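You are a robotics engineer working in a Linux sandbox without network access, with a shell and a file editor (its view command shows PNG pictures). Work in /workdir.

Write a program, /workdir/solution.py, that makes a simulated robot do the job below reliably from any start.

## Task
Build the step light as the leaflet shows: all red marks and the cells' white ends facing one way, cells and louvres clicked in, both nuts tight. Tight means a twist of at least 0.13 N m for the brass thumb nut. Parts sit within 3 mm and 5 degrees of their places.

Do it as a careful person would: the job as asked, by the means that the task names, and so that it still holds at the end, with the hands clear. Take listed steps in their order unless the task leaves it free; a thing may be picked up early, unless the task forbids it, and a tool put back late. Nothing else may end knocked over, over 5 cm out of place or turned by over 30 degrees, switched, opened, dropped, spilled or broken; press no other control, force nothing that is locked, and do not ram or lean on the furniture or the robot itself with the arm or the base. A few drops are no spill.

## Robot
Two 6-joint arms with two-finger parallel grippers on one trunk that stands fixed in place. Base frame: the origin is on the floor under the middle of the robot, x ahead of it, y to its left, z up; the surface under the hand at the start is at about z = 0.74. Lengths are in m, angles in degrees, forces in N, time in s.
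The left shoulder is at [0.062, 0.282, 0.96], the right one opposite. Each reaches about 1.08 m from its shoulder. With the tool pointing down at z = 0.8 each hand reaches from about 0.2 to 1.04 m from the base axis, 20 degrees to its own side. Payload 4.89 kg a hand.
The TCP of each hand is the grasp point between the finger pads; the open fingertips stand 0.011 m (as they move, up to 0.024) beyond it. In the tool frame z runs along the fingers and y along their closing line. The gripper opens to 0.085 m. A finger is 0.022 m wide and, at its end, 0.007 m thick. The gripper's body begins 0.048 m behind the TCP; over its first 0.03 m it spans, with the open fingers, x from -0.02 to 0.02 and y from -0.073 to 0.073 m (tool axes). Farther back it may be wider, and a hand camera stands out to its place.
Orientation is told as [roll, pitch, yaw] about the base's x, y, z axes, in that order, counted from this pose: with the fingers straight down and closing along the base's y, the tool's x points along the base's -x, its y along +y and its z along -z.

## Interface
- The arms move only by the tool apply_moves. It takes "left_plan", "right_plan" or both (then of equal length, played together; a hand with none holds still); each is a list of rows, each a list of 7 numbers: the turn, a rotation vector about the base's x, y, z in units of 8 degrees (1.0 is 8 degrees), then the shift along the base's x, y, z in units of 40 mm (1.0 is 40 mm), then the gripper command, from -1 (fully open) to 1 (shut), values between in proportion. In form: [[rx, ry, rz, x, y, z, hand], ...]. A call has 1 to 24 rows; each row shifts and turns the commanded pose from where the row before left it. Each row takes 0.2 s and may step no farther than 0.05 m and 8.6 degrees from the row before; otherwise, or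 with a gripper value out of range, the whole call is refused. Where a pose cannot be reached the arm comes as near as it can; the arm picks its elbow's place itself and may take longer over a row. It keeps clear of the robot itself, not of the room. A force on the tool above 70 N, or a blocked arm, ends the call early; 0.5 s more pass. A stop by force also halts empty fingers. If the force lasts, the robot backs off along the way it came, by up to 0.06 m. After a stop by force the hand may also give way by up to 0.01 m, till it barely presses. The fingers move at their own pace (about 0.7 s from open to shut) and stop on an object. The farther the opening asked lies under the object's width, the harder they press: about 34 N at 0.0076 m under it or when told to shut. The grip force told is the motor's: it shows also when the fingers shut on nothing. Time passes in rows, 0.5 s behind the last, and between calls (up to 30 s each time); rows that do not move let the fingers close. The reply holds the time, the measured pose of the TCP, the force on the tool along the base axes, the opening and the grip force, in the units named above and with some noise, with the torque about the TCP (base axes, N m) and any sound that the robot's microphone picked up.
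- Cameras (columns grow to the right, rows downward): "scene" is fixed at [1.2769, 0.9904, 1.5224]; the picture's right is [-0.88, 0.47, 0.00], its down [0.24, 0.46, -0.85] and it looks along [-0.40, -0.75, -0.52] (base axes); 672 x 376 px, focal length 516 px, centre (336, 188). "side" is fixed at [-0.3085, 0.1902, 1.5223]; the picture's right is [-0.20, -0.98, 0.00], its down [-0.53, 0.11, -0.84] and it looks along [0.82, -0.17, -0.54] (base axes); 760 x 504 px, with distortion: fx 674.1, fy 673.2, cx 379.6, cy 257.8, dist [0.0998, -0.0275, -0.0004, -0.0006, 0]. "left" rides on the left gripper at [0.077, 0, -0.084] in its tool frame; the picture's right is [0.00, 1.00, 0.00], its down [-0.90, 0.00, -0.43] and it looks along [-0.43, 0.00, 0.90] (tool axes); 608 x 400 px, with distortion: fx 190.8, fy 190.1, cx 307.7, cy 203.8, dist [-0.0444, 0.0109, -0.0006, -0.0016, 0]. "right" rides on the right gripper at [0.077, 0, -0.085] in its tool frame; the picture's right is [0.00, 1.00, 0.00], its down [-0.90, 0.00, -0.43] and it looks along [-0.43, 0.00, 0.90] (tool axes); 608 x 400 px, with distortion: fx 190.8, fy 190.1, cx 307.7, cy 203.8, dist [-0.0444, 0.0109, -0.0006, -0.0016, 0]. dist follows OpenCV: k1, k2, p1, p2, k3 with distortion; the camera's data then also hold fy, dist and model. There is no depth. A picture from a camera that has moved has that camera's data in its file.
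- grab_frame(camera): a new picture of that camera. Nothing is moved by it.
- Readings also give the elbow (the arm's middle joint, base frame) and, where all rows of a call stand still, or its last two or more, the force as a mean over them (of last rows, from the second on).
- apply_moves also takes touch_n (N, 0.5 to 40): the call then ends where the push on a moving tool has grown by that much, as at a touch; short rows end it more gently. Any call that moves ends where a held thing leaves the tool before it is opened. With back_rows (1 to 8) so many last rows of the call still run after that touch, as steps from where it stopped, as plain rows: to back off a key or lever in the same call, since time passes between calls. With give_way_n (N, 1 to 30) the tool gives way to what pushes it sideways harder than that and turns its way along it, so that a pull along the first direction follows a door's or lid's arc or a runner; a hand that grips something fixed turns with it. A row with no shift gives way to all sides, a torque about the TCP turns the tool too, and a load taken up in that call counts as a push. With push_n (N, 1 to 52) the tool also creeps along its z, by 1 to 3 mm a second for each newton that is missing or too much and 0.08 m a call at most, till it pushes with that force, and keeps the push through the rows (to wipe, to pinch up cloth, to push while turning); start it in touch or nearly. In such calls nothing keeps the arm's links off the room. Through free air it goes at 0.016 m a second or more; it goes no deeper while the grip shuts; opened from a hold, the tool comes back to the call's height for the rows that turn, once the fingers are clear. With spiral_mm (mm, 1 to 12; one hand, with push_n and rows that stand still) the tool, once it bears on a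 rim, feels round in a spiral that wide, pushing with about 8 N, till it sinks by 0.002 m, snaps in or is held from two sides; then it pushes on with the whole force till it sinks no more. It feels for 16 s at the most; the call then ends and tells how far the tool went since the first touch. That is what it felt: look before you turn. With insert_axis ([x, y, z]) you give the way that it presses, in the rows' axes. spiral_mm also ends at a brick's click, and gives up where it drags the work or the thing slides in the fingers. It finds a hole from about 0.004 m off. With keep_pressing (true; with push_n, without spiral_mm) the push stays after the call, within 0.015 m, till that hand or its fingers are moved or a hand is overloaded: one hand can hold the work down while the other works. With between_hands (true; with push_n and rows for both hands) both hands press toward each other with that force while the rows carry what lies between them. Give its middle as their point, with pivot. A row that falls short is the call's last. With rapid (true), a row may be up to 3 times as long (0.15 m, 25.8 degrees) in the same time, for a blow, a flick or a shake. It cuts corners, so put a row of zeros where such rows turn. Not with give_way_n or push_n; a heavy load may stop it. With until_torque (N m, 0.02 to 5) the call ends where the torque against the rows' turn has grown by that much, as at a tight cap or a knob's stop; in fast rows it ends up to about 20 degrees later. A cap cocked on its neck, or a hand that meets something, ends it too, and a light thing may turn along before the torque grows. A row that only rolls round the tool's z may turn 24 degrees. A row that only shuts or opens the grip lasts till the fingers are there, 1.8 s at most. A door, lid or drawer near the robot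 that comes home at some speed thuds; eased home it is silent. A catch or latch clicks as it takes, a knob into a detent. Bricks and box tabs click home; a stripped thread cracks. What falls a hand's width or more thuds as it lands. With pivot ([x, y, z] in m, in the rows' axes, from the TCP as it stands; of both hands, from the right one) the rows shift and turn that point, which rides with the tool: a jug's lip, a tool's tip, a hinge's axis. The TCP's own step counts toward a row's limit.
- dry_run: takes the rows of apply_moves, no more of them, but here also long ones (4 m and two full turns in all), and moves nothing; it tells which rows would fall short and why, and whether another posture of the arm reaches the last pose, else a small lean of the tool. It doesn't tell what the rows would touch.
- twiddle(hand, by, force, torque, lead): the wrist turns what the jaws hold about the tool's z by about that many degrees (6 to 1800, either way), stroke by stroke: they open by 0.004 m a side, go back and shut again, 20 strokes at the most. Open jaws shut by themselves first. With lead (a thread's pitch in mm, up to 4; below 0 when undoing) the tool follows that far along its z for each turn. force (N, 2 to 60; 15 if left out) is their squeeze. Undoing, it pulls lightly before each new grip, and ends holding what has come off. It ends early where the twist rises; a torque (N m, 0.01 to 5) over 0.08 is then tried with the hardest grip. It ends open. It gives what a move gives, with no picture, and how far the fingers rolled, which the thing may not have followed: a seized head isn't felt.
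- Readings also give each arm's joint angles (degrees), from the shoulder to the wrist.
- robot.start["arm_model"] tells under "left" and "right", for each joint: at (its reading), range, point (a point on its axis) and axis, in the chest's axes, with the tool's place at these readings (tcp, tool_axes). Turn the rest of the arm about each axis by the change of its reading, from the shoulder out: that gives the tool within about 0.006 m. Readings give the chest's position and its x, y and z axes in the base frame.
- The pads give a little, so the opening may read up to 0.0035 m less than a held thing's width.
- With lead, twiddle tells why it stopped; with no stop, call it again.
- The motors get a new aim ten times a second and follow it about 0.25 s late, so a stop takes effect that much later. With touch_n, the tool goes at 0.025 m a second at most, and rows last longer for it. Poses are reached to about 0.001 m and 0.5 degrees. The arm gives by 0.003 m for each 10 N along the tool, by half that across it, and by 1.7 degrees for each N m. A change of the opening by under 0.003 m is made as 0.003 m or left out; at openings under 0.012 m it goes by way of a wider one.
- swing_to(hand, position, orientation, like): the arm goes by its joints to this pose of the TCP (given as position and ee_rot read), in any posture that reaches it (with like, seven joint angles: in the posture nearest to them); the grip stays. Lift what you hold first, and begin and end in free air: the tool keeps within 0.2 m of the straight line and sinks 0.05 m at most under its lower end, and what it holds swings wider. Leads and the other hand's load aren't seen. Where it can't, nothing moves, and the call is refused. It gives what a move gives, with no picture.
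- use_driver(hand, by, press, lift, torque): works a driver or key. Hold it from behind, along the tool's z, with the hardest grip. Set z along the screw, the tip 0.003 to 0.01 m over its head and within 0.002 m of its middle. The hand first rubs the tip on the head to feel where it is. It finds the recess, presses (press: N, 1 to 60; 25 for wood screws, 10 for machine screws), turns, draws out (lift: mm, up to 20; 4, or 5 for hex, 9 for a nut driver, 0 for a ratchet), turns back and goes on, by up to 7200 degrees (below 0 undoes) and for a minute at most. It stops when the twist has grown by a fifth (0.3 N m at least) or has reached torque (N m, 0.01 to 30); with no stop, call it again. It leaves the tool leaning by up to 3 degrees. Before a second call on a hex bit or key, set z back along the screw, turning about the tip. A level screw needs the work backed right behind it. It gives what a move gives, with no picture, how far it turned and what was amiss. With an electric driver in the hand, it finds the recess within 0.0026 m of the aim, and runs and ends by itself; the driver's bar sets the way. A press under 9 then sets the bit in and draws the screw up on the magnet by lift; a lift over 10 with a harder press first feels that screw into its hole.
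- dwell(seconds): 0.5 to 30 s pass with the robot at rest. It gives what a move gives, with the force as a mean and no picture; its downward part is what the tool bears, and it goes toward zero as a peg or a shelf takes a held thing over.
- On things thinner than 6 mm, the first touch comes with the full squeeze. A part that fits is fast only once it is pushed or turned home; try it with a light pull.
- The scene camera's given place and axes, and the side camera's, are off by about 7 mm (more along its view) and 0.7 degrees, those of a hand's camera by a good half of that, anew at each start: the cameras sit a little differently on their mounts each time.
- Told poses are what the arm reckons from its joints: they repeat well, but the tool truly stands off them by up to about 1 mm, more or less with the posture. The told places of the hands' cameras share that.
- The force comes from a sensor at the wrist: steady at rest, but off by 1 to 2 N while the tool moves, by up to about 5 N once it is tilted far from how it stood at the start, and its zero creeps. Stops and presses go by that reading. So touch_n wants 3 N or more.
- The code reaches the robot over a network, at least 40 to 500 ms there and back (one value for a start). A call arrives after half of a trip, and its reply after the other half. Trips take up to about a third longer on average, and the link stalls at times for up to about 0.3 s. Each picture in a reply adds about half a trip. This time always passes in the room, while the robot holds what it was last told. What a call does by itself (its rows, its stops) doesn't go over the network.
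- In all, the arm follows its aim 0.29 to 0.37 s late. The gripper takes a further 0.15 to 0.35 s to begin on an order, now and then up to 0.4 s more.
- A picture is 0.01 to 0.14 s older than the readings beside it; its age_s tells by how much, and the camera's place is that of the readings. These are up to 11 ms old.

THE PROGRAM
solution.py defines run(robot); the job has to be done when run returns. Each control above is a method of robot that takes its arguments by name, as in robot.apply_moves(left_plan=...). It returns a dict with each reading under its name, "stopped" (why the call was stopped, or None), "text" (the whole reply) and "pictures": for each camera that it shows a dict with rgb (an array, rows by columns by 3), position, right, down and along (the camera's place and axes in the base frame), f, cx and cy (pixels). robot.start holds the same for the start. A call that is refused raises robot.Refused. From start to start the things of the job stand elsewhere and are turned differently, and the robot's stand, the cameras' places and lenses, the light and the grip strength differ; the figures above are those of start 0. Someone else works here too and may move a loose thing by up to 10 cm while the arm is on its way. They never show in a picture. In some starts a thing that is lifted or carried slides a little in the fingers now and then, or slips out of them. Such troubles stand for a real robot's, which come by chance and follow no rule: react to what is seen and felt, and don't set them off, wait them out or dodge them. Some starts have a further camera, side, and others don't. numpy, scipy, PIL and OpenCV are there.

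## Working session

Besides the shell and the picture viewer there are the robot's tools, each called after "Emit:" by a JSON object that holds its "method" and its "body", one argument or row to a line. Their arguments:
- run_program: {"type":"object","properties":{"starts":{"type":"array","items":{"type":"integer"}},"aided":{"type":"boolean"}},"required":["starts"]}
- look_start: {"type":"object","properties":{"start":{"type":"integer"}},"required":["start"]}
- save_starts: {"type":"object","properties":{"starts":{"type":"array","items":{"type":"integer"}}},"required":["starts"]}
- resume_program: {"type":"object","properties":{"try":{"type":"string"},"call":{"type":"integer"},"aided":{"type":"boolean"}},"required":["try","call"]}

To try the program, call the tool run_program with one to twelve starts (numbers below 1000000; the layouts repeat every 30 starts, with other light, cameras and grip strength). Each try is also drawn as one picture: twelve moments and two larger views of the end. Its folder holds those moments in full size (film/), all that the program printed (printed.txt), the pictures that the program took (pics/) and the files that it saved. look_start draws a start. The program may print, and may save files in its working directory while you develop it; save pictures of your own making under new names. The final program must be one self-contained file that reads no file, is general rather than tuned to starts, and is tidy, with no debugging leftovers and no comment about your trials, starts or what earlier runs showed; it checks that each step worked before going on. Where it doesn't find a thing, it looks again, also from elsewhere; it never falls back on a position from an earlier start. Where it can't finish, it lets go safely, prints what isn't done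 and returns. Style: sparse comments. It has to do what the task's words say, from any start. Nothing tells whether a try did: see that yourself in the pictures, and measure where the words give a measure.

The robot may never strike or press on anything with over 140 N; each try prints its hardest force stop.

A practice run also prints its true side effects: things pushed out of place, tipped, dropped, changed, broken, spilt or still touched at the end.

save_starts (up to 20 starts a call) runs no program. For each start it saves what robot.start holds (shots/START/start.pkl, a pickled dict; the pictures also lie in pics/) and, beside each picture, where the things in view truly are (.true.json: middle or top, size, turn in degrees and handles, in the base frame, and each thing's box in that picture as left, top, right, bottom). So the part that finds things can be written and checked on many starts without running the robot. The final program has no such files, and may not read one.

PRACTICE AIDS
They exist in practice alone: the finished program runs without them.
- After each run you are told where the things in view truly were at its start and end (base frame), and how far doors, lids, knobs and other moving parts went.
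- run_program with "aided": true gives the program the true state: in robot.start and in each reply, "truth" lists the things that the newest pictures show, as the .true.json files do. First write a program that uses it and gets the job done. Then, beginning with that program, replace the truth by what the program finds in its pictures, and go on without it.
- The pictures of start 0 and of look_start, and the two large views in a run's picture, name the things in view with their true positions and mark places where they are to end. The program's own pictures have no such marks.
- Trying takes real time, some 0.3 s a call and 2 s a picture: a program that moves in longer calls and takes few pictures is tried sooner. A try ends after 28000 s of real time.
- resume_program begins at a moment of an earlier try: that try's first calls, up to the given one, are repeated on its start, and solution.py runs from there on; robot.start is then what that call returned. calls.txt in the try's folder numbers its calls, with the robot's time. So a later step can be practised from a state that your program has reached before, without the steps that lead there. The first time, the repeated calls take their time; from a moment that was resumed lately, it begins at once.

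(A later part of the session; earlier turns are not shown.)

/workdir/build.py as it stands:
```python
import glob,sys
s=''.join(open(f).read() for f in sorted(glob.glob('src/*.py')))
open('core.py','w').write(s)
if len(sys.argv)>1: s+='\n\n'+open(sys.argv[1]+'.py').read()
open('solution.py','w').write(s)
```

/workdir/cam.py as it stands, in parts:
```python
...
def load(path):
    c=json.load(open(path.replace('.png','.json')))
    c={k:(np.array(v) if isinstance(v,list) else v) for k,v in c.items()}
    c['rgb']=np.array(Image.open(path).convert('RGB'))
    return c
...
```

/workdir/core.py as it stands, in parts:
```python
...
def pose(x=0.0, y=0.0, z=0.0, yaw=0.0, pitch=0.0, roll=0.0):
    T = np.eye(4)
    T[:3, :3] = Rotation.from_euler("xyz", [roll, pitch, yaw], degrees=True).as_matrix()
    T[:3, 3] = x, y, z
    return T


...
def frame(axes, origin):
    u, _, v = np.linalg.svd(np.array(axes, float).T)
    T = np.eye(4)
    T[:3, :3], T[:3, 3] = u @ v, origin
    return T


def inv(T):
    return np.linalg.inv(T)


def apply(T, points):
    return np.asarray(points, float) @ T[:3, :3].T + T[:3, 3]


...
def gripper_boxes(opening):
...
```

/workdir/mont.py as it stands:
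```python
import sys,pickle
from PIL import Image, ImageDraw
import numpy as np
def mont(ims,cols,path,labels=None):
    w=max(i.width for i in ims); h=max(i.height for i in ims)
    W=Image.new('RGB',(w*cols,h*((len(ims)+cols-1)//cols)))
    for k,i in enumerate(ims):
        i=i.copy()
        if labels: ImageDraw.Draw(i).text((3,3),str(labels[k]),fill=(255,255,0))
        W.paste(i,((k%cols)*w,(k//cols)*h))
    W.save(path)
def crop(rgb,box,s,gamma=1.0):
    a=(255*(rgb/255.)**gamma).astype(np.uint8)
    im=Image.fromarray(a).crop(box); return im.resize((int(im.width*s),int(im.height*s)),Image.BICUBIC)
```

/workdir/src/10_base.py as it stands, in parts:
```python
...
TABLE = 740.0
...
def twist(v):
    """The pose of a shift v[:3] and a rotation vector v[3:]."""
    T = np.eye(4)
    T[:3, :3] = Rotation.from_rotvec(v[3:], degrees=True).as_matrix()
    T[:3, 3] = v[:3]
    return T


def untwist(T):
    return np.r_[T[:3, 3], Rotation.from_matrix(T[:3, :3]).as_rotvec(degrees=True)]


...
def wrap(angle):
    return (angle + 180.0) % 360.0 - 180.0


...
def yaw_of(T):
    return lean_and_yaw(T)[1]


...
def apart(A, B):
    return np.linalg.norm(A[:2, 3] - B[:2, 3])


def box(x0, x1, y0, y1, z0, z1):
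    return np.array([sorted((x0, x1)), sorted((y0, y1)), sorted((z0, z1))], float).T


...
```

```bash
cd /workdir
cat > src/30_shot.py <<'E'


def camera_pose(picture):
    return frame([picture["right"], picture["down"], picture["along"]], 1000 * np.array(picture["position"]))


def blocked(eye, points, solids, slack=1.0):
    """Which of the points lie behind one of the solids, each a pose and its boxes."""
    hidden = np.zeros(len(points), bool)
    for T, boxes in solids:
        back = inv(T)
        start = apply(back, eye)
        rays = (apply(back, points) - start).astype(np.float32)
        stop = 1 - slack / np.linalg.norm(rays, axis=1)
        slope = 1 / np.where(rays == 0, np.float32(1e-9), rays).T
        for low, high in boxes:
            a = (low - start).astype(np.float32)[:, None] * slope
            b = (high - start).astype(np.float32)[:, None] * slope
            enter, leave = np.minimum(a, b).max(0), np.maximum(a, b).min(0)
            hidden |= (enter < leave) & (enter < stop) & (leave > 0)
    return hidden


def grown(boxes, by):
    return [b + [[-by], [by]] for b in boxes]


class Shot:
    """A picture of a hand's camera, with its colours taken relative to the table's wood."""

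    def __init__(self, picture, hand):
        self.hand, self.opening = hand, hand.opening
        self.told = camera_pose(picture)
        self.tool = self.told @ inv(hand.mount)
        self.focal = np.array([picture["f"], picture.get("fy", picture["f"])])
        self.centre = np.array([picture["cx"], picture["cy"]]) - 0.5
        self.dist = picture.get("dist", np.zeros(5))
        rgb = picture["rgb"].astype(np.float32)
        logs = np.log(cv2.GaussianBlur(rgb, (0, 0), 0.7) + 5)
        tone = np.dstack([logs[..., 0] - logs[..., 1], logs[..., 2] - logs[..., 1], logs.mean(2)])
        warmth = tone[..., 0] - tone[..., 1]
        wood = (warmth > 0.35) & (tone[..., 0] > 0.03) & (tone[..., 2] > 3.7)
        usual = np.median(tone[wood], axis=0) if wood.sum() > 500 else np.float32([0.2, -0.33, 4.7])
        local = np.broadcast_to(usual, tone.shape)
        for blur, loose in ((16, 1.5), (6, 1.0)):
            off = tone - local
            wood = (abs(off[..., 0]) < 0.08 * loose) & (abs(off[..., 1]) < 0.12 * loose) & (off[..., 2] > -0.6 * loose)
            sums = np.dstack([tone * wood[..., None], wood]).astype(np.float32)
            sums = cv2.resize(sums, None, fx=0.25, fy=0.25, interpolation=cv2.INTER_AREA)
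            sums = cv2.resize(cv2.GaussianBlur(sums, (0, 0), blur), tone.shape[1::-1])
            local = (sums[..., :3] + 0.01 * local) / (sums[..., 3:] + 0.01)
        self.tone = (tone - local).astype(np.float32)
        gain = np.exp([0.2 - usual[0], 0.0, -0.33 - usual[1]]) * 120 / np.exp(usual[2])
        self.rgb = rgb * gain.astype(np.float32)

    @property
    def camera(self):
        return self.told @ self.hand.lens_fix

    def project(self, points, camera=None):
        q = apply(inv(self.camera if camera is None else camera), points)
        x, y = np.clip(q[:, :2].T / np.maximum(q[:, 2], 1e-3), -2.5, 2.5)
        k1, k2, p1, p2, k3 = self.dist
        r2 = x * x + y * y
        bulge = 1 + r2 * (k1 + r2 * (k2 + r2 * k3))
        u = x * bulge + 2 * p1 * x * y + p2 * (r2 + 2 * x * x)
        v = y * bulge + p1 * (r2 + 2 * y * y) + 2 * p2 * x * y
        return np.c_[u, v] * self.focal + self.centre

    def sees(self, points, solids=(), margin=2.0):
        pixels = self.project(points)
        rows, columns = self.rgb.shape[:2]
        inside = (pixels > 4).all(1) & (pixels < [columns - 5, rows - 50]).all(1)
        own = (self.tool, grown(gripper_boxes(self.opening), margin))
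        inside[inside] = ~blocked(self.camera[:3, 3], points[inside], [own, *solids])
        return inside


def sample(image, pixels, how=cv2.INTER_LINEAR):
    pixels = pixels.astype(np.float32)
    return cv2.remap(image, pixels[..., 0], pixels[..., 1], how, borderMode=cv2.BORDER_REPLICATE)
E
python3 build.py
cat > dv.py <<'E'
import json,glob,pickle,types,numpy as np,cv2
import core
from core import *
from PIL import Image, ImageDraw
from mont import mont,crop
KIND={'housing':'housing','board':'board','reflector':'reflector','lens':'lens','cover':'cover','cell':'cell','nut':'nut','louvre':'louvre','leaflet':'leaflet'}
def truth(s):
    T={}
    for f in sorted(glob.glob(f'shots/{s%30}/pics/*.true.json')):
        for t in json.load(open(f))['things']:
            k=KIND.get(t['name'].split()[-1],t['name'])
            T[(k,tuple(t['centre']))]=(k,pose(t['centre'][0]*1e3,t['centre'][1]*1e3,t['foot_top_z'][0]*1e3,t['yaw']))
    return list(T.values())
def shot(l,hands):
    h=hands.setdefault(l['hand'],types.SimpleNamespace(name=l['hand'],mount=l['mount'],lens_fix=np.eye(4),load=None))
    h.opening=l['opening']; h.load=l.get('load')
    s=Shot(l['pic'],h); s.raw=l['pic']['rgb']; return s
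def survey_shots(s):
    H={}; return [shot(l,H) for l in pickle.load(open(f'runs/007_start{s}/log.pkl','rb'))]
E
cat > t1.py <<'E'
from dv import *
import collections
D=collections.defaultdict(list)
PTS={'housing':[('hgrey',(x,y,3)) for x in(-60,0,60) for y in(-15,15)]+[('hred',(100,y,4)) for y in(-15,15)],
 'cover':[('ctop',(x,y,30)) for x,y in((-88,0),(-88,15),(-88,-15),(95,16),(95,-16))]+[('cwin',(x,0,30)) for x in(-40,0,40)]+[('cred',(78,0,30))],
 'board':[('board',(x,0,2)) for x in(-36,0,36,70)],'reflector':[('refl',(x,0,10)) for x in(-75,75)],'lens':[('lens',(x,0,6)) for x in(-50,0,50)],
 'cell':[('cgreen',(-7,0,13)),('cwhite',(18,0,13))],'nut':[('nut',(x,y,12)) for x,y in((6,0),(-6,0),(0,6),(0,-6))],'louvre':[('louv',(-2,y,9)) for y in(-10,0,10)]+[('lred',(8,0,4))]}
for s in range(1,13):
    for S in survey_shots(s):
        for k,T in truth(s):
            for n,p in PTS.get(k,[]):
                P=apply(T,[p]); d=P[0]-S.camera[:3,3]
                if S.sees(P)[0] and np.hypot(*d[:2])<0.9*-d[2]: D[n].append(sample(S.tone,S.project(P)[None])[0,0])
                if n in('nut','louv'):
                    P=apply(T,[(25*np.sign(p[0]+.1),p[1],0)])
                    if S.sees(P)[0] and np.hypot(*d[:2])<0.9*-d[2]: D['wood'].append(sample(S.tone,S.project(P)[None])[0,0])
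for n,v in D.items():
    v=np.array(v); print(f'{n:7s}',len(v),*[np.round(np.percentile(v[:,i],[5,25,50,75,95]),2) for i in range(3)])
S=survey_shots(10)
ims=[]
for s in (S[2],S[4]):
    ims+=[Image.fromarray(s.raw),Image.fromarray(np.clip(128+s.tone[...,[0,2,1]]*[250,80,200],0,255).astype(np.uint8))]
mont(ims,2,'tmp/a.png')
E
python3 t1.py
```

```text
hgrey   214 [-0.21 -0.19 -0.18 -0.17 -0.16] [0.28 0.3  0.31 0.33 0.34] [-0.34 -0.24 -0.2  -0.16 -0.11]
hred    76 [-0.08  0.13  0.35  0.6   0.82] [0.2  0.25 0.26 0.28 0.31] [-1.14 -0.81 -0.65 -0.5  -0.41]
cgreen  115 [-0.94 -0.82 -0.68 -0.57 -0.49] [-0.21 -0.16 -0.11 -0.06 -0.02] [-0.75 -0.51 -0.38 -0.3  -0.22]
cwhite  114 [-0.25 -0.18 -0.17 -0.15 -0.11] [0.05 0.21 0.24 0.27 0.3 ] [-0.04  0.28  0.41  0.46  0.53]
nut     256 [-0.05  0.04  0.06  0.08  0.15] [-0.95 -0.73 -0.59 -0.45 -0.12] [-1.17 -0.62 -0.28  0.    0.37]
wood    616 [-0.02 -0.01 -0.    0.    0.01] [-0.03 -0.01  0.    0.01  0.03] [-0.12 -0.05 -0.01  0.03  0.07]
louv    357 [-0.19 -0.17 -0.14 -0.07  0.27] [0.15 0.26 0.29 0.31 0.34] [-1.27 -1.1  -0.94 -0.75 -0.49]
lred    122 [-0.03  0.13  0.26  0.38  0.57] [0.01 0.06 0.14 0.21 0.31] [-1.07 -0.64 -0.47 -0.25 -0.05]
board   95 [-0.82 -0.69 -0.55 -0.41 -0.31] [-0.1  -0.05  0.01  0.09  0.14] [-0.69 -0.57 -0.43 -0.2  -0.02]
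refl    38 [-0.16 -0.16 -0.15 -0.15 -0.14] [0.24 0.25 0.27 0.27 0.28] [0.46 0.48 0.52 0.55 0.58]
lens    53 [-0.69 -0.68 -0.66 -0.59 -0.35] [0.45 0.56 0.58 0.59 0.6 ] [0.06 0.08 0.09 0.14 0.4 ]
ctop    165 [-0.2  -0.19 -0.18 -0.17 -0.16] [0.27 0.28 0.3  0.3  0.32] [-0.    0.18  0.49  0.72  0.87]
cwin    117 [-0.04 -0.02 -0.01 -0.    0.02] [-0.03  0.01  0.03  0.06  0.08] [-1.21 -0.66 -0.51 -0.23 -0.15]
cred    35 [-0.02  0.11  0.31  0.49  0.9 ] [0.19 0.24 0.25 0.27 0.3 ] [-0.39 -0.14 -0.    0.16  0.45]
```

View /workdir/tmp/a.png

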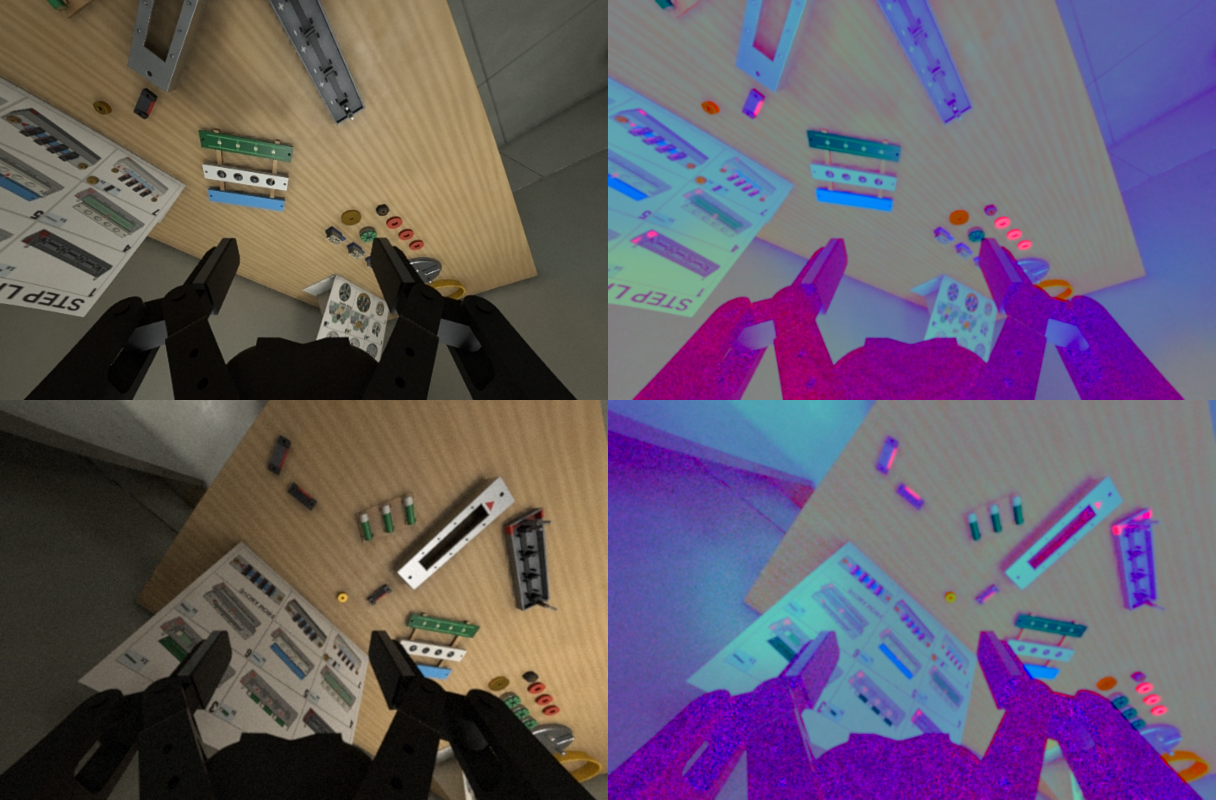

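```bash
cd /workdir; python3 - <<'E'
s=open('src/30_shot.py').read()
a=s.index("        local = np.broadcast_to(usual"); b=s.index("        self.tone =")
s=s[:a]+'''        local = usual
        for blur in (16, 7):
            wood = (abs(tone - local) < [0.05, 0.09, 0.7]).all(2) & (abs(tone - usual) < [0.07, 0.13, 1.0]).all(2)
            sums = np.dstack([tone * wood[..., None], wood]).astype(np.float32)
            sums = cv2.resize(sums, None, fx=0.25, fy=0.25, interpolation=cv2.INTER_AREA)
            sums = cv2.resize(cv2.GaussianBlur(sums, (0, 0), blur), tone.shape[1::-1])
            local = (sums[..., :3] + 0.03 * local) / (sums[..., 3:] + 0.03)
'''+s[b:]
s=s.replace("""        self.rgb = rgb * gain.astype(np.float32)
""","""        self.rgb = rgb * gain.astype(np.float32)
        self.carried = [(self.tool @ hand.load.in_hand, hand.load.kind.boxes)] if hand.load else []
        self.plan_view = None
""")
s=s.replace("""

def sample(""",'''
    def materials(self):
        """The picture redrawn as from straight above: a map for each material, and one of what is seen."""
        if self.plan_view is None:
            hidden = np.zeros(self.rgb.shape[:2], np.uint8)
            for T, boxes in [(self.tool, gripper_boxes(self.opening))] + self.carried:
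                for b in grown(boxes, 3):
                    corners = self.project(apply(T, list(itertools.product(*b.T))))
                    cv2.fillConvexPoly(hidden, cv2.convexHull(corners.astype(np.int32)), 1)
            hidden[[0, 1, -2, -1]] = hidden[:, [0, 1, -2, -1]] = hidden[-55:] = 1
            lens = np.array([[self.focal[0], 0, self.centre[0]], [0, self.focal[1], self.centre[1]], [0, 0, 1]])
            upright = np.array([[PLAN_FOCAL, 0, PLAN_HALF], [0, PLAN_FOCAL, PLAN_HALF], [0, 0, 1.0]])
            turn = np.diag([1.0, -1.0, -1.0]) @ self.camera[:3, :3]
            size = (2 * PLAN_HALF + 1,) * 2
            pixels = np.dstack(cv2.initUndistortRectifyMap(lens, np.array(self.dist), turn, upright, size, cv2.CV_32F))
            pixels = np.nan_to_num(pixels).clip(-9, 9999)
            seen = 1 - sample(hidden, pixels, cv2.INTER_NEAREST).astype(np.float32)
            seen[[0, -1]] = seen[:, [0, -1]] = 0
            self.plan_view = {name: m * seen for name, m in materials_of(sample(self.tone, pixels)).items()}
            self.plan_view["seen"] = seen
        return self.plan_view

    def plan_index(self, x, y, z):
        eye = self.camera[:3, 3]
        scale = np.float32(PLAN_FOCAL / np.maximum(eye[2] - z, 20))
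        column = ((x - np.float32(eye[0])) * scale + (PLAN_HALF + 0.5)).astype(np.int32).clip(0, 2 * PLAN_HALF)
        row = ((np.float32(eye[1]) - y) * scale + (PLAN_HALF + 0.5)).astype(np.int32).clip(0, 2 * PLAN_HALF)
        return row * (2 * PLAN_HALF + 1) + column


def ramp(value, zero, one):
    return np.clip((value - zero) / (one - zero), 0, 1)


def materials_of(tone):
    red, blue, light = np.moveaxis(tone, -1, 0)
    wood = ramp(abs(red), 0.13, 0.06) * ramp(abs(blue), 0.2, 0.1)
    grey = ramp(abs(red + 0.18), 0.2, 0.1) * ramp(abs(blue - 0.29), 0.22, 0.11)
    found = dict(wood=wood * ramp(light, -1.1, -0.7), grey=grey,
                 white=grey * ramp(light, -0.25, 0.1),
                 paper=ramp(abs(red + 0.15), 0.14, 0.08) * ramp(blue, 0.08, 0.16) * ramp(light, -0.6, -0.25),
                 black=ramp(light, -0.3, -0.65) * ramp(blue, 0.0, 0.15) * ramp(red, -0.5, -0.35),
                 green=ramp(red, -0.22, -0.38) * ramp(blue, 0.32, 0.2),
                 blue=ramp(red, -0.22, -0.36) * ramp(blue, 0.3, 0.42),
                 red=ramp(red, 0.03, 0.25) * ramp(blue, -0.05, 0.08),
                 brass=ramp(blue, -0.15, -0.35) * ramp(abs(red - 0.05), 0.3, 0.2))
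    return {name: m.astype(np.float32) for name, m in found.items()}


def sample(''')
s=s.replace('''

def camera_pose''','''

PLAN_FOCAL, PLAN_HALF = 190.0, 380


def camera_pose''',1)
open('src/30_shot.py','w').write(s)
E
cat > src/40_parts.py <<'E'


# Colour mixes that rise across an edge, going out of the named material.
OUT_OF_GREY, OUT_OF_GREEN, OUT_OF_RED = (1, 0, -1), (1, -1, 0), (-1, 1, 0)
OUT_OF_BLACK, OUT_OF_BRASS, INTO_HOLE = (0.4, 0.4, 0.4), (-0.8, 0, 1.4), (-0.5, -0.5, -0.5)


def edge(a, b, outward, mix, spacing=3.0):
    """Samples along an edge; each row holds a point, the tangent, the way out and the colour mix."""
    a, b = np.array(a, float), np.array(b, float)
    length = np.linalg.norm(b - a)
    count = max(2, int(length / spacing))
    points = a + np.outer(np.linspace(0.8 / length, 1 - 0.8 / length, count), b - a)
    return np.c_[points, np.tile(np.r_[(b - a) / length, outward, mix], (count, 1))]


def polygon(corners, z, mix, spacing=3.0):
    """The edges of a level polygon; going round it anticlockwise, the way out is to the right."""
    pairs = zip(corners, corners[1:] + corners[:1])
    return np.vstack([edge((*a, z), (*b, z), (b[1] - a[1], a[0] - b[0], 0), mix, spacing) for a, b in pairs])


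def oblong(x, y):
    return [(-x, -y), (x, -y), (x, y), (-x, y)]


def hole(x, y, z, radius, count=12):
    c, s = np.cos(np.arange(count) * 2 * np.pi / count), np.sin(np.arange(count) * 2 * np.pi / count)
    zero = 0 * c
    return np.c_[x + radius * c, y + radius * s, z + zero, -s, c, zero, -c, -s, zero, np.tile(INTO_HOLE, (count, 1))]


def box_outline(b, eye, mix, spacing=3.0):
    """The edges of a box that lie on its silhouette."""
    rows = []
    for i, j, k in ((0, 1, 2), (1, 2, 0), (2, 0, 1)):
        for sj, sk in itertools.product((0, 1), repeat=2):
            facing = [(eye[axis] - b[s, axis]) * (2 * s - 1) > 0 for axis, s in ((j, sj), (k, sk))]
            if facing[0] != facing[1]:
                ends, outward = np.zeros((2, 3)), np.zeros(3)
                ends[:, i], ends[:, j], ends[:, k] = b[:, i], b[sj, j], b[sk, k]
                outward[[j, k]] = 2 * sj - 1, 2 * sk - 1
                rows.append(edge(*ends, outward, mix, spacing))
    return np.vstack(rows)


def drum_outline(start, end, radius, eye, mix, spacing=2.0, caps=(True, True)):
    """The silhouette of a cylinder."""
    start, end = np.array(start, float), np.array(end, float)
    axis = (end - start) / np.linalg.norm(end - start)
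    towards = eye - start - axis * ((eye - start) @ axis)
    distance = max(np.linalg.norm(towards), 1e-6)
    towards, rows = towards / distance, []
    across = np.cross(axis, towards)
    limit = np.arccos(min(1, radius / distance))
    if distance > radius:
        for s in (-1, 1):
            out = np.cos(limit) * towards + s * np.sin(limit) * across
            rows.append(edge(start + radius * out, end + radius * out, out, mix, spacing))
    for centre, way, wanted in ((start, -axis, caps[0]), (end, axis, caps[1])):
        for angle in np.arange(-np.pi, np.pi, spacing / radius):
            if wanted and (abs(angle) < limit) != ((eye - centre) @ way > 0):
                out = np.cos(angle) * towards + np.sin(angle) * across
                rows.append(np.r_[centre + radius * out, np.cross(axis, out), out + way, mix])
    return np.vstack(rows)


def housing_edges(eye):
    rows = box_outline(box(-112, 112, -29, 29, 0, 18), eye, OUT_OF_GREY)
    return rows[(rows[:, 0] < 91) | ((rows[:, 0] > 111.5) & (abs(rows[:, 1]) < 25))]


def cover_edges(eye):
    return np.vstack([polygon(oblong(111.6, 28.6), 30, OUT_OF_GREY),
                      polygon([(74, -10.3), (86.8, 0), (74, 10.3)], 30, OUT_OF_RED)])


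def plate_edges(thickness, mix):
    return lambda eye: box_outline(box(-93, 93, -18, 18, 0, thickness), eye, mix)


def cell_edges(eye):
    return np.vstack([drum_outline((-25, 0, 7), (11.5, 0, 7), 7, eye, OUT_OF_GREEN),
                      drum_outline((11.5, 0, 7), (24.5, 0, 7), 7, eye, OUT_OF_GREY, caps=(False, True))])


def louvre_edges(eye):
    rows = box_outline(box(-10, 10, -27, 27, 0, 10.5), eye, OUT_OF_BLACK, 1.5)
    rows = rows[(abs(rows[:, 1]) > 17) | ((rows[:, 0] < -9) & (rows[:, 2] > 10))]
    return np.vstack([rows, hole(0, -21.5, 10.5, 2.6), hole(0, 21.5, 10.5, 2.6)])


def nut_edges(eye):
    return np.vstack([drum_outline((0, 0, 0), (0, 0, 12), 10.8, eye, OUT_OF_BRASS, 1.5), hole(0, 0, 12, 3.2)])


def spots(xs, ys, z):
    return np.array([(x, y, z) for x in xs for y in ys], float)


def fence(x, y, z, along=7, across=2):
    """Spots round an oblong."""
    return np.vstack([spots(np.linspace(-x + 6, x - 6, along), (-y, y), z),
                      spots((-x, x), np.linspace(-y / 2, y / 2, across), z)])


def circle(radius, z, count=8):
    angles = np.arange(count) * 2 * np.pi / count
    return np.c_[radius * np.cos(angles), radius * np.sin(angles), np.full(count, z)]


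class Kind:
    """A kind of part. Its looks are groups of spots with the material that they show (or with "-", don't)."""

    def __init__(self, name, size, looks, edges=None, boxes=None, period=360, lies_at=0.0):
        self.name, self.size, self.looks, self.edges = name, np.array(size, float), looks, edges
        self.period, self.lies_at = period, lies_at
        self.boxes = boxes or [box(-size[0] / 2, size[0] / 2, -size[1] / 2, size[1] / 2, 0, size[2])]


def plate(name, thickness, material, mix):
    looks = [(material, np.vstack([fence(88, 14, thickness, 9), spots((-72, -36, 0, 36, 72), (0,), thickness)])),
             ("-" + material, spots(np.linspace(-80, 80, 7), (-25, 25), thickness / 2)),
             ("-" + material, spots((-100, 100), (-10, 0, 10), thickness / 2)),
             (material, spots((-80, 80), (-10, 0, 10), thickness))]
    return Kind(name, (186, 36, thickness), looks, plate_edges(thickness, mix), period=180, lies_at=10.0)


HOUSING = Kind("housing", (224, 58, 18),
               [("-wood", fence(108, 25, 14, 11)), ("wood", spots(np.linspace(-100, 100, 9), (-38, 38), 9)),
                ("wood", spots((-122, 122), (-20, -10, 10, 20), 9)), ("grey", spots(np.linspace(-100, 80, 7), (-25, 25), 14)),
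                ("red", np.vstack([spots((100,), (-20, -13, 13, 20), 4), spots((98, 106), (-27.5, 27.5), 18)]))],
               housing_edges,
               [box(-112, 112, -29, 29, 0, 18), box(-92, 92, -10, 10, 0, 23)]
               + [box(s * x0, s * x1, -r, r, 0, z) for s in (-1, 1) for x0, x1, r, z in ((84, 107, 5.5, 44), (98, 104, 3, 58))])
COVER = Kind("cover", (224, 58, 30),
             [("grey", np.vstack([fence(107, 23, 30, 11), spots((-90, -80, 93), (-12, 12), 30)])),
              ("-grey", np.vstack([spots(np.linspace(-100, 100, 7), (-35, 35), 30), spots((-118, 118), (-15, 15), 30)])),
              ("-grey", spots((-36, 0, 36), (-9, 0, 9), 27)), ("red", spots((77, 80), (-2.5, 2.5), 30))],
             cover_edges)
BOARD = plate("board", 2.0, "green", OUT_OF_GREEN)
REFLECTOR = plate("reflector", 10.0, "white", OUT_OF_GREY)
LENS = plate("lens", 6.0, "blue", OUT_OF_GREY)
CELL = Kind("cell", (50, 14, 14),
            [("green", spots(np.linspace(-21, 8, 5), (-3.5, 0, 3.5), 9)), ("grey", spots((15, 18, 21), (-3, 0, 3), 9)),
             ("-green", fence(31, 11.5, 7, 6)), ("-grey", spots((15, 21), (-12, 12), 7))],
            cell_edges, lies_at=6.0)
LOUVRE = Kind("louvre", (20, 54, 10.5),
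              [("black", np.vstack([spots((-6, -1), (-22, -11, 0, 11, 22), 9), spots((6,), (-22, 22), 9)])),
               ("wood", np.vstack([spots((-17, 17), (-22, -8, 8, 22), 5), spots((-5, 5), (-34, 34), 5)])),
               ("red", spots((7.5,), (-11, -4, 4, 11), 4))],
              louvre_edges)
NUT = Kind("nut", (22, 22, 12), [("brass", circle(7, 10)), ("-brass", circle(16.5, 6, 10)), ("wood", circle(21, 6, 10))],
           nut_edges, period=0)

# The leaflet's frame lies in the middle of its foot, with y towards where it leans.
LEAFLET_RUN, LEAFLET_TOP = 193.0, 265.0
SLOPE = np.array([0, LEAFLET_RUN, LEAFLET_TOP]) / LEAFLET_TOP


def on_leaflet(xs, heights):
    return np.array([(x, 0, 0) + z * SLOPE for x in xs for z in heights])


LEAFLET = Kind("leaflet", (420, LEAFLET_RUN, LEAFLET_TOP),
               [("paper", on_leaflet(np.linspace(-195, 195, 9), (7,))), ("wood", spots(np.linspace(-195, 195, 9), (-12,), 0)),
                ("paper", on_leaflet((-200, 200), (15, 45, 90, 150, 210))), ("-paper", on_leaflet((-224, 224), (8, 25, 45))),
                ("wood", on_leaflet((-224, 224), (4, 15))), ("-wood", on_leaflet((-140, 0, 140), (40, 100, 160, 220)))],
               boxes=[box(-210, 210, z * SLOPE[1], LEAFLET_RUN, z, z + 15) for z in np.arange(0, LEAFLET_TOP, 15)])
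E
cat > src/50_see.py <<'E'


def likeness(kind, shots, x, y, z, yaws):
    """How well the pictures show the kind at each place (rows) and yaw (columns), from 0 to 1."""
    cos, sin = np.float32(np.cos(np.radians(yaws))[:, None]), np.float32(np.sin(np.radians(yaws))[:, None])
    x, y, score = np.float32(x)[:, None, None], np.float32(y)[:, None, None], 1.0
    for material, points in kind.looks:
        px, py, pz = np.float32(points.T)
        found = seen = 0.0
        for shot in shots:
            index = shot.plan_index(x + (cos * px - sin * py), y + (sin * px + cos * py), z + pz)
            found = found + shot.materials()[material.lstrip("-")].ravel()[index].sum(2)
            seen = seen + shot.materials()["seen"].ravel()[index].sum(2)
        if material[0] == "-":
            found = seen - found
        doubt = 0.35 * np.maximum(len(points) - seen, 0)
        share = (found + 0.3 * doubt) / (seen + doubt)
        score = score * (np.sqrt(share) if material == "red" else share)
    return score ** (3 / len(kind.looks))


def search(kind, shots, centre, radius, z, most=1, least=0.3):
    """The likeliest poses of the kind within the radius, as (likeness, pose), the best first."""
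    step = max(2.0, min(kind.size[:2].min() / 6, 12))
    x, y = [g.ravel() + c for g, c in zip(np.meshgrid(*[np.arange(-radius, radius + 1, step)] * 2), centre)]
    hint = {COVER: "grey", HOUSING: "-wood", LEAFLET: "paper"}.get(kind, kind.looks[0][0])
    reach = kind.size[:2].min() / 2.5 if kind is not LEAFLET else 14
    near = Kind("", kind.size, [(hint, circle(reach, kind.looks[0][1][0, 2]))])
    share = likeness(near, shots, x, y, z, np.zeros(1))[:, 0] ** (1 / 3)
    keep = (share > 0.34) & (np.hypot(x - centre[0], y - centre[1]) <= radius)
    if kind is LEAFLET:
        keep = (share > 0.15) & (likeness(Kind("", kind.size, [("wood", circle(14, 0))]), shots, x, y, z, np.zeros(1))[:, 0] > 0.01)
    elif kind in (COVER, HOUSING):
        keep &= likeness(Kind("", kind.size, [("wood", circle(70, 0, 16))]), shots, x, y, z, np.zeros(1))[:, 0] > 0.02
    x, y = x[keep], y[keep]
    turn = min(12.0, np.degrees(2.5 * step / kind.size[:2].max()))
    yaws = np.arange(0, max(kind.period, 1), turn)
    if not len(x):
        return []
    scores = np.vstack([likeness(kind, shots, x[k:k + 400], y[k:k + 400], z, yaws) for k in range(0, len(x), 400)])
    best, found = scores.max(1), []
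    for _ in range(most + 2):
        i = best.argmax()
        if best[i] < 0.5 * least:
            break
        fx, fy = [g.ravel() + c for g, c in zip(np.meshgrid(*[np.linspace(-step, step, 7)] * 2), (x[i], y[i]))]
        fine_yaws = yaws[scores[i].argmax()] + (np.linspace(-turn, turn, 9) if kind.period else np.zeros(1))
        fine = likeness(kind, shots, fx, fy, z, fine_yaws)
        weight = np.maximum(fine - 0.93 * fine.max(), 1e-12)
        weight /= weight.sum()
        if fine.max() >= least:
            found.append((fine.max(), pose(weight.sum(1) @ fx, weight.sum(1) @ fy, z, weight.sum(0) @ fine_yaws)))
        best[np.hypot(x - x[i], y - y[i]) < max(kind.size[:2].min(), kind.size[:2].max() / 2)] = 0
    return sorted(found, key=lambda f: -f[0])[:most]


class EdgeView:
    """A part's edges as one picture should show them, and the picture's gradients across them."""

    def __init__(self, kind, T, shot, solids, span):
        self.shot = shot
        rows = kind.edges(apply(inv(T), shot.camera[:3, 3]))
        rows = rows[shot.sees(apply(T, rows[:, :3]), [(T, kind.boxes[1:]), *solids])]
        self.points, self.count = rows[:, :3], len(rows)
        if not self.count:
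            return
        self.pixels = shot.project(apply(T, self.points))
        along = shot.project(apply(T, self.points + 0.1 * rows[:, 3:6])) - self.pixels
        along /= np.linalg.norm(along, axis=1, keepdims=True) + 1e-9
        outward = shot.project(apply(T, self.points + 0.01 * rows[:, 6:9])) - self.pixels
        self.normal = along[:, ::-1] * [1, -1]
        self.normal *= np.where((self.normal * outward).sum(1) < 0, -1, 1)[:, None]
        steps = np.arange(-span - 0.75, span + 0.76, 0.25)
        across = self.pixels[:, None] + steps[:, None] * self.normal[:, None]
        colours = sum(sample(shot.rgb, across + k * along[:, None], cv2.INTER_CUBIC) for k in (-1, 0, 1)) / 3
        profile = np.einsum("nsc,nc->ns", colours, rows[:, 9:12])
        self.rise = cv2.GaussianBlur(profile[:, 6:] - profile[:, :-6], (0, 1), 1.2)
        self.steps = steps[3:-3]

    def offsets(self, T, camera=None):
        """How far each sample would lie from where it was laid, along its normal."""
        return ((self.shot.project(apply(T, self.points), camera) - self.pixels) * self.normal).sum(1)

    def slopes(self, T):
        return np.stack([self.offsets(T @ twist(0.01 * e)) / 0.01 for e in np.eye(6)], 1)

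    def match(self, width):
        """The offset of the edge found for each sample, and its weight."""
        rise, i = self.rise, np.arange(self.count)
        peak = (rise[:, 1:-1] >= rise[:, :-2]) & (rise[:, 1:-1] > rise[:, 2:])
        k = 1 + (peak * np.maximum(rise, 0)[:, 1:-1] * np.exp(-0.5 * (self.steps[1:-1] / width) ** 2)).argmax(1)
        a, b, c = rise[i, k - 1], rise[i, k], rise[i, k + 1]
        offset = self.steps[k] + 0.25 * np.clip(0.5 * (a - c) / np.minimum(a - 2 * b + c, -1e-6), -1, 1)
        return offset, ramp(b, 3, 14) * peak[i, k - 1]


class Fit:
    """A part's pose from its edges. Spread is how far the guess may be off in each of the part's six freedoms."""

    def __init__(self, kind, guess, shots, spread, solids=(), sweep=None):
        self.pose, self.support, self.count, self.error = guess, 0.0, 0, np.array(spread, float)
        lay = lambda span: [v for v in (EdgeView(kind, self.pose, s, solids, span) for s in shots) if v.count]
        if sweep is not None:
            self.sweep(lay(16), sweep)
        stiffness, fringe = np.diag(1 / np.r_[spread, 0.15] ** 2), 0.0
        for width in (2.5, 1.8, 1.2, 1.0, 0.8, 0.8):
            self.views = lay(np.ceil(2 * width))
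            if not self.views:
                return
            slopes = np.vstack([np.c_[v.slopes(self.pose), np.ones(v.count)] for v in self.views])
            offset, strength = np.hstack([v.match(width) for v in self.views])
            state = np.r_[untwist(inv(guess) @ self.pose), 0.0]
            change = np.r_[np.zeros(6), fringe]
            for _ in range(4):
                miss = offset - slopes @ change
                weight = strength / (1 + (miss / (0.45 * width)) ** 2) / 0.5 ** 2
                normal = slopes.T @ (slopes * weight[:, None]) + stiffness
                change = np.linalg.solve(normal, slopes.T @ (weight * offset) - stiffness @ state)
            self.pose, fringe = self.pose @ twist(change[:6]), change[6]
        self.count = len(miss)
        self.support = float(np.mean((abs(miss) < 0.8) * np.sqrt(strength)))
        self.error = np.sqrt(np.diag(np.linalg.inv(normal)))[:6]

    def sweep(self, views, ranges):
        """Tries a grid of poses round the guess and keeps the one whose edges rise most."""
        if not views:
            return
        slopes = np.vstack([v.slopes(self.pose) for v in views])
        rise = np.vstack([np.sqrt(ramp(v.rise, 3, 40)) for v in views])
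        counts = np.clip(np.ceil(np.array(ranges) * np.percentile(abs(slopes), 90, axis=0)), 0, 10).astype(int)
        grid = np.array(list(itertools.product(*[np.linspace(-r, r, 2 * n + 1) if n else [0] for r, n in zip(ranges, counts)])))
        index = np.rint((grid @ slopes.T - views[0].steps[0]) * 4).astype(int).clip(0, rise.shape[1] - 1)
        self.pose = self.pose @ twist(grid[rise[np.arange(len(rise)), index].sum(1).argmax()])
E
python3 build.py; cat >> dv.py <<'E'
KINDS={k.name:k for k in (HOUSING,COVER,BOARD,REFLECTOR,LENS,CELL,LOUVRE,NUT,LEAFLET)}
def overlay(S,items,bx=None,sc=3,gamma=0.7,pad=25):
    pts=[]
    for kind,T in items:
        if kind.edges:
            r=kind.edges(apply(inv(T),S.camera[:3,3])); P=apply(T,r[:,:3]); P=P[S.sees(P)]
        else: P=apply(T,np.vstack([p for m,p in kind.looks]))
        pts.append(S.project(P))
    pts=np.vstack(pts) if pts else np.zeros((0,2))
    if bx is None: bx=(*np.maximum(pts.min(0)-pad,0).astype(int),*np.minimum(pts.max(0)+pad,[608,400]).astype(int))
    im=crop(S.raw,tuple(int(v) for v in bx),sc,gamma); d=ImageDraw.Draw(im)
    for u,v in (pts+0.5-bx[:2])*sc: d.ellipse([u-.7,v-.7,u+.7,v+.7],fill=(0,255,255))
    return im
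E
cat > t2.py <<'E'
from dv import *
import time,sys
for s in map(int,sys.argv[1:]):
    S=survey_shots(s); TR=truth(s); t=time.time(); out=[]
    lf=search(LEAFLET,S,(850,-150),600,TABLE,2,0.1); t1=time.time()-t
    print(s,'leaflet',[(round(float(a),2),*np.round((T@pose(0,96.5))[:2,3]),round(yaw_of(T))) for a,T in lf],[(*T[:2,3],round(yaw_of(T))) for k,T in TR if k=='leaflet'],round(t1,1))
    for name,kind in KINDS.items():
        if name=='leaflet': continue
        F=[]
        for sh in S:
            F+=search(kind,[sh],sh.camera[:2,3]+sh.camera[:2,2]*200,380,TABLE+kind.lies_at,5,0.15)
        good=[];err=[]
        for k,T in TR:
            if k!=name: continue
            c=[(a,apart(T,U),abs(wrap((yaw_of(T)-yaw_of(U))*360/max(kind.period,1)))*kind.period/360) for a,U in F if apart(T,U)<15]
            c=max(c) if c else (0,0,0); good.append(c[0]); err.append(c[1:])
        bad=[a for a,U in F if all(apart(T,U)>=15 for k,T in TR if k==name)]
        out.append(f"{name[:4]} {min(good):.2f}/{max(bad,default=0):.2f} e{np.max(err,0)[0]:.0f},{np.max(err,0)[1]:.0f}")
    print('  ',' | '.join(out),round(time.time()-t))
E
python3 t2.py 1 3 10 12 2>&1 | sed 's/np.float64//g'
```

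```text
1 leaflet [(0.94, (1005.0), (-210.0), -131), (0.52, (261.0), (-126.0), 142)] [] 0.7
   hous 1.00/0.41 e6,0 | cove 1.00/0.41 e4,0 | boar 1.00/0.60 e4,1 | refl 1.00/0.60 e5,1 | lens 1.00/0.24 e5,1 | cell 1.00/0.50 e6,2 | louv 1.00/0.50 e7,1 | nut 1.00/0.35 e6,0 2
3 leaflet [(0.97, (1004.0), (-209.0), -135), (0.58, (988.0), (-373.0), -51)] [((999.0), (-207.0), -137)] 0.6
   hous 1.00/0.39 e6,0 | cove 1.00/0.48 e6,0 | boar 0.94/0.58 e5,0 | refl 1.00/0.56 e8,0 | lens 1.00/0.30 e6,0 | cell 1.00/0.54 e7,3 | louv 1.00/0.50 e8,1 | nut 1.00/0.36 e7,0 2
10 leaflet [(1.0, (932.0), (-281.0), -135), (0.5, (1124.0), (-160.0), -176)] [((934.0), (-279.0), -135)] 0.6
   hous 1.00/0.52 e4,1 | cove 1.00/0.33 e4,1 | boar 1.00/1.00 e8,0 | refl 1.00/0.57 e7,0 | lens 1.00/0.27 e7,0 | cell 1.00/0.55 e6,2 | louv 0.87/0.44 e8,1 | nut 1.00/0.35 e8,0 2
12 leaflet [(1.0, (608.0), (-568.0), 175), (0.63, (482.0), (-658.0), -98)] [((604.0), (-563.0), 174)] 0.6
   hous 0.93/0.40 e5,0 | cove 1.00/0.35 e4,0 | boar 0.96/0.32 e6,0 | refl 1.00/0.58 e7,0 | lens 1.00/0.25 e3,0 | cell 1.00/0.39 e4,3 | louv 0.77/0.47 e5,2 | nut 1.00/0.36 e4,0 2
```

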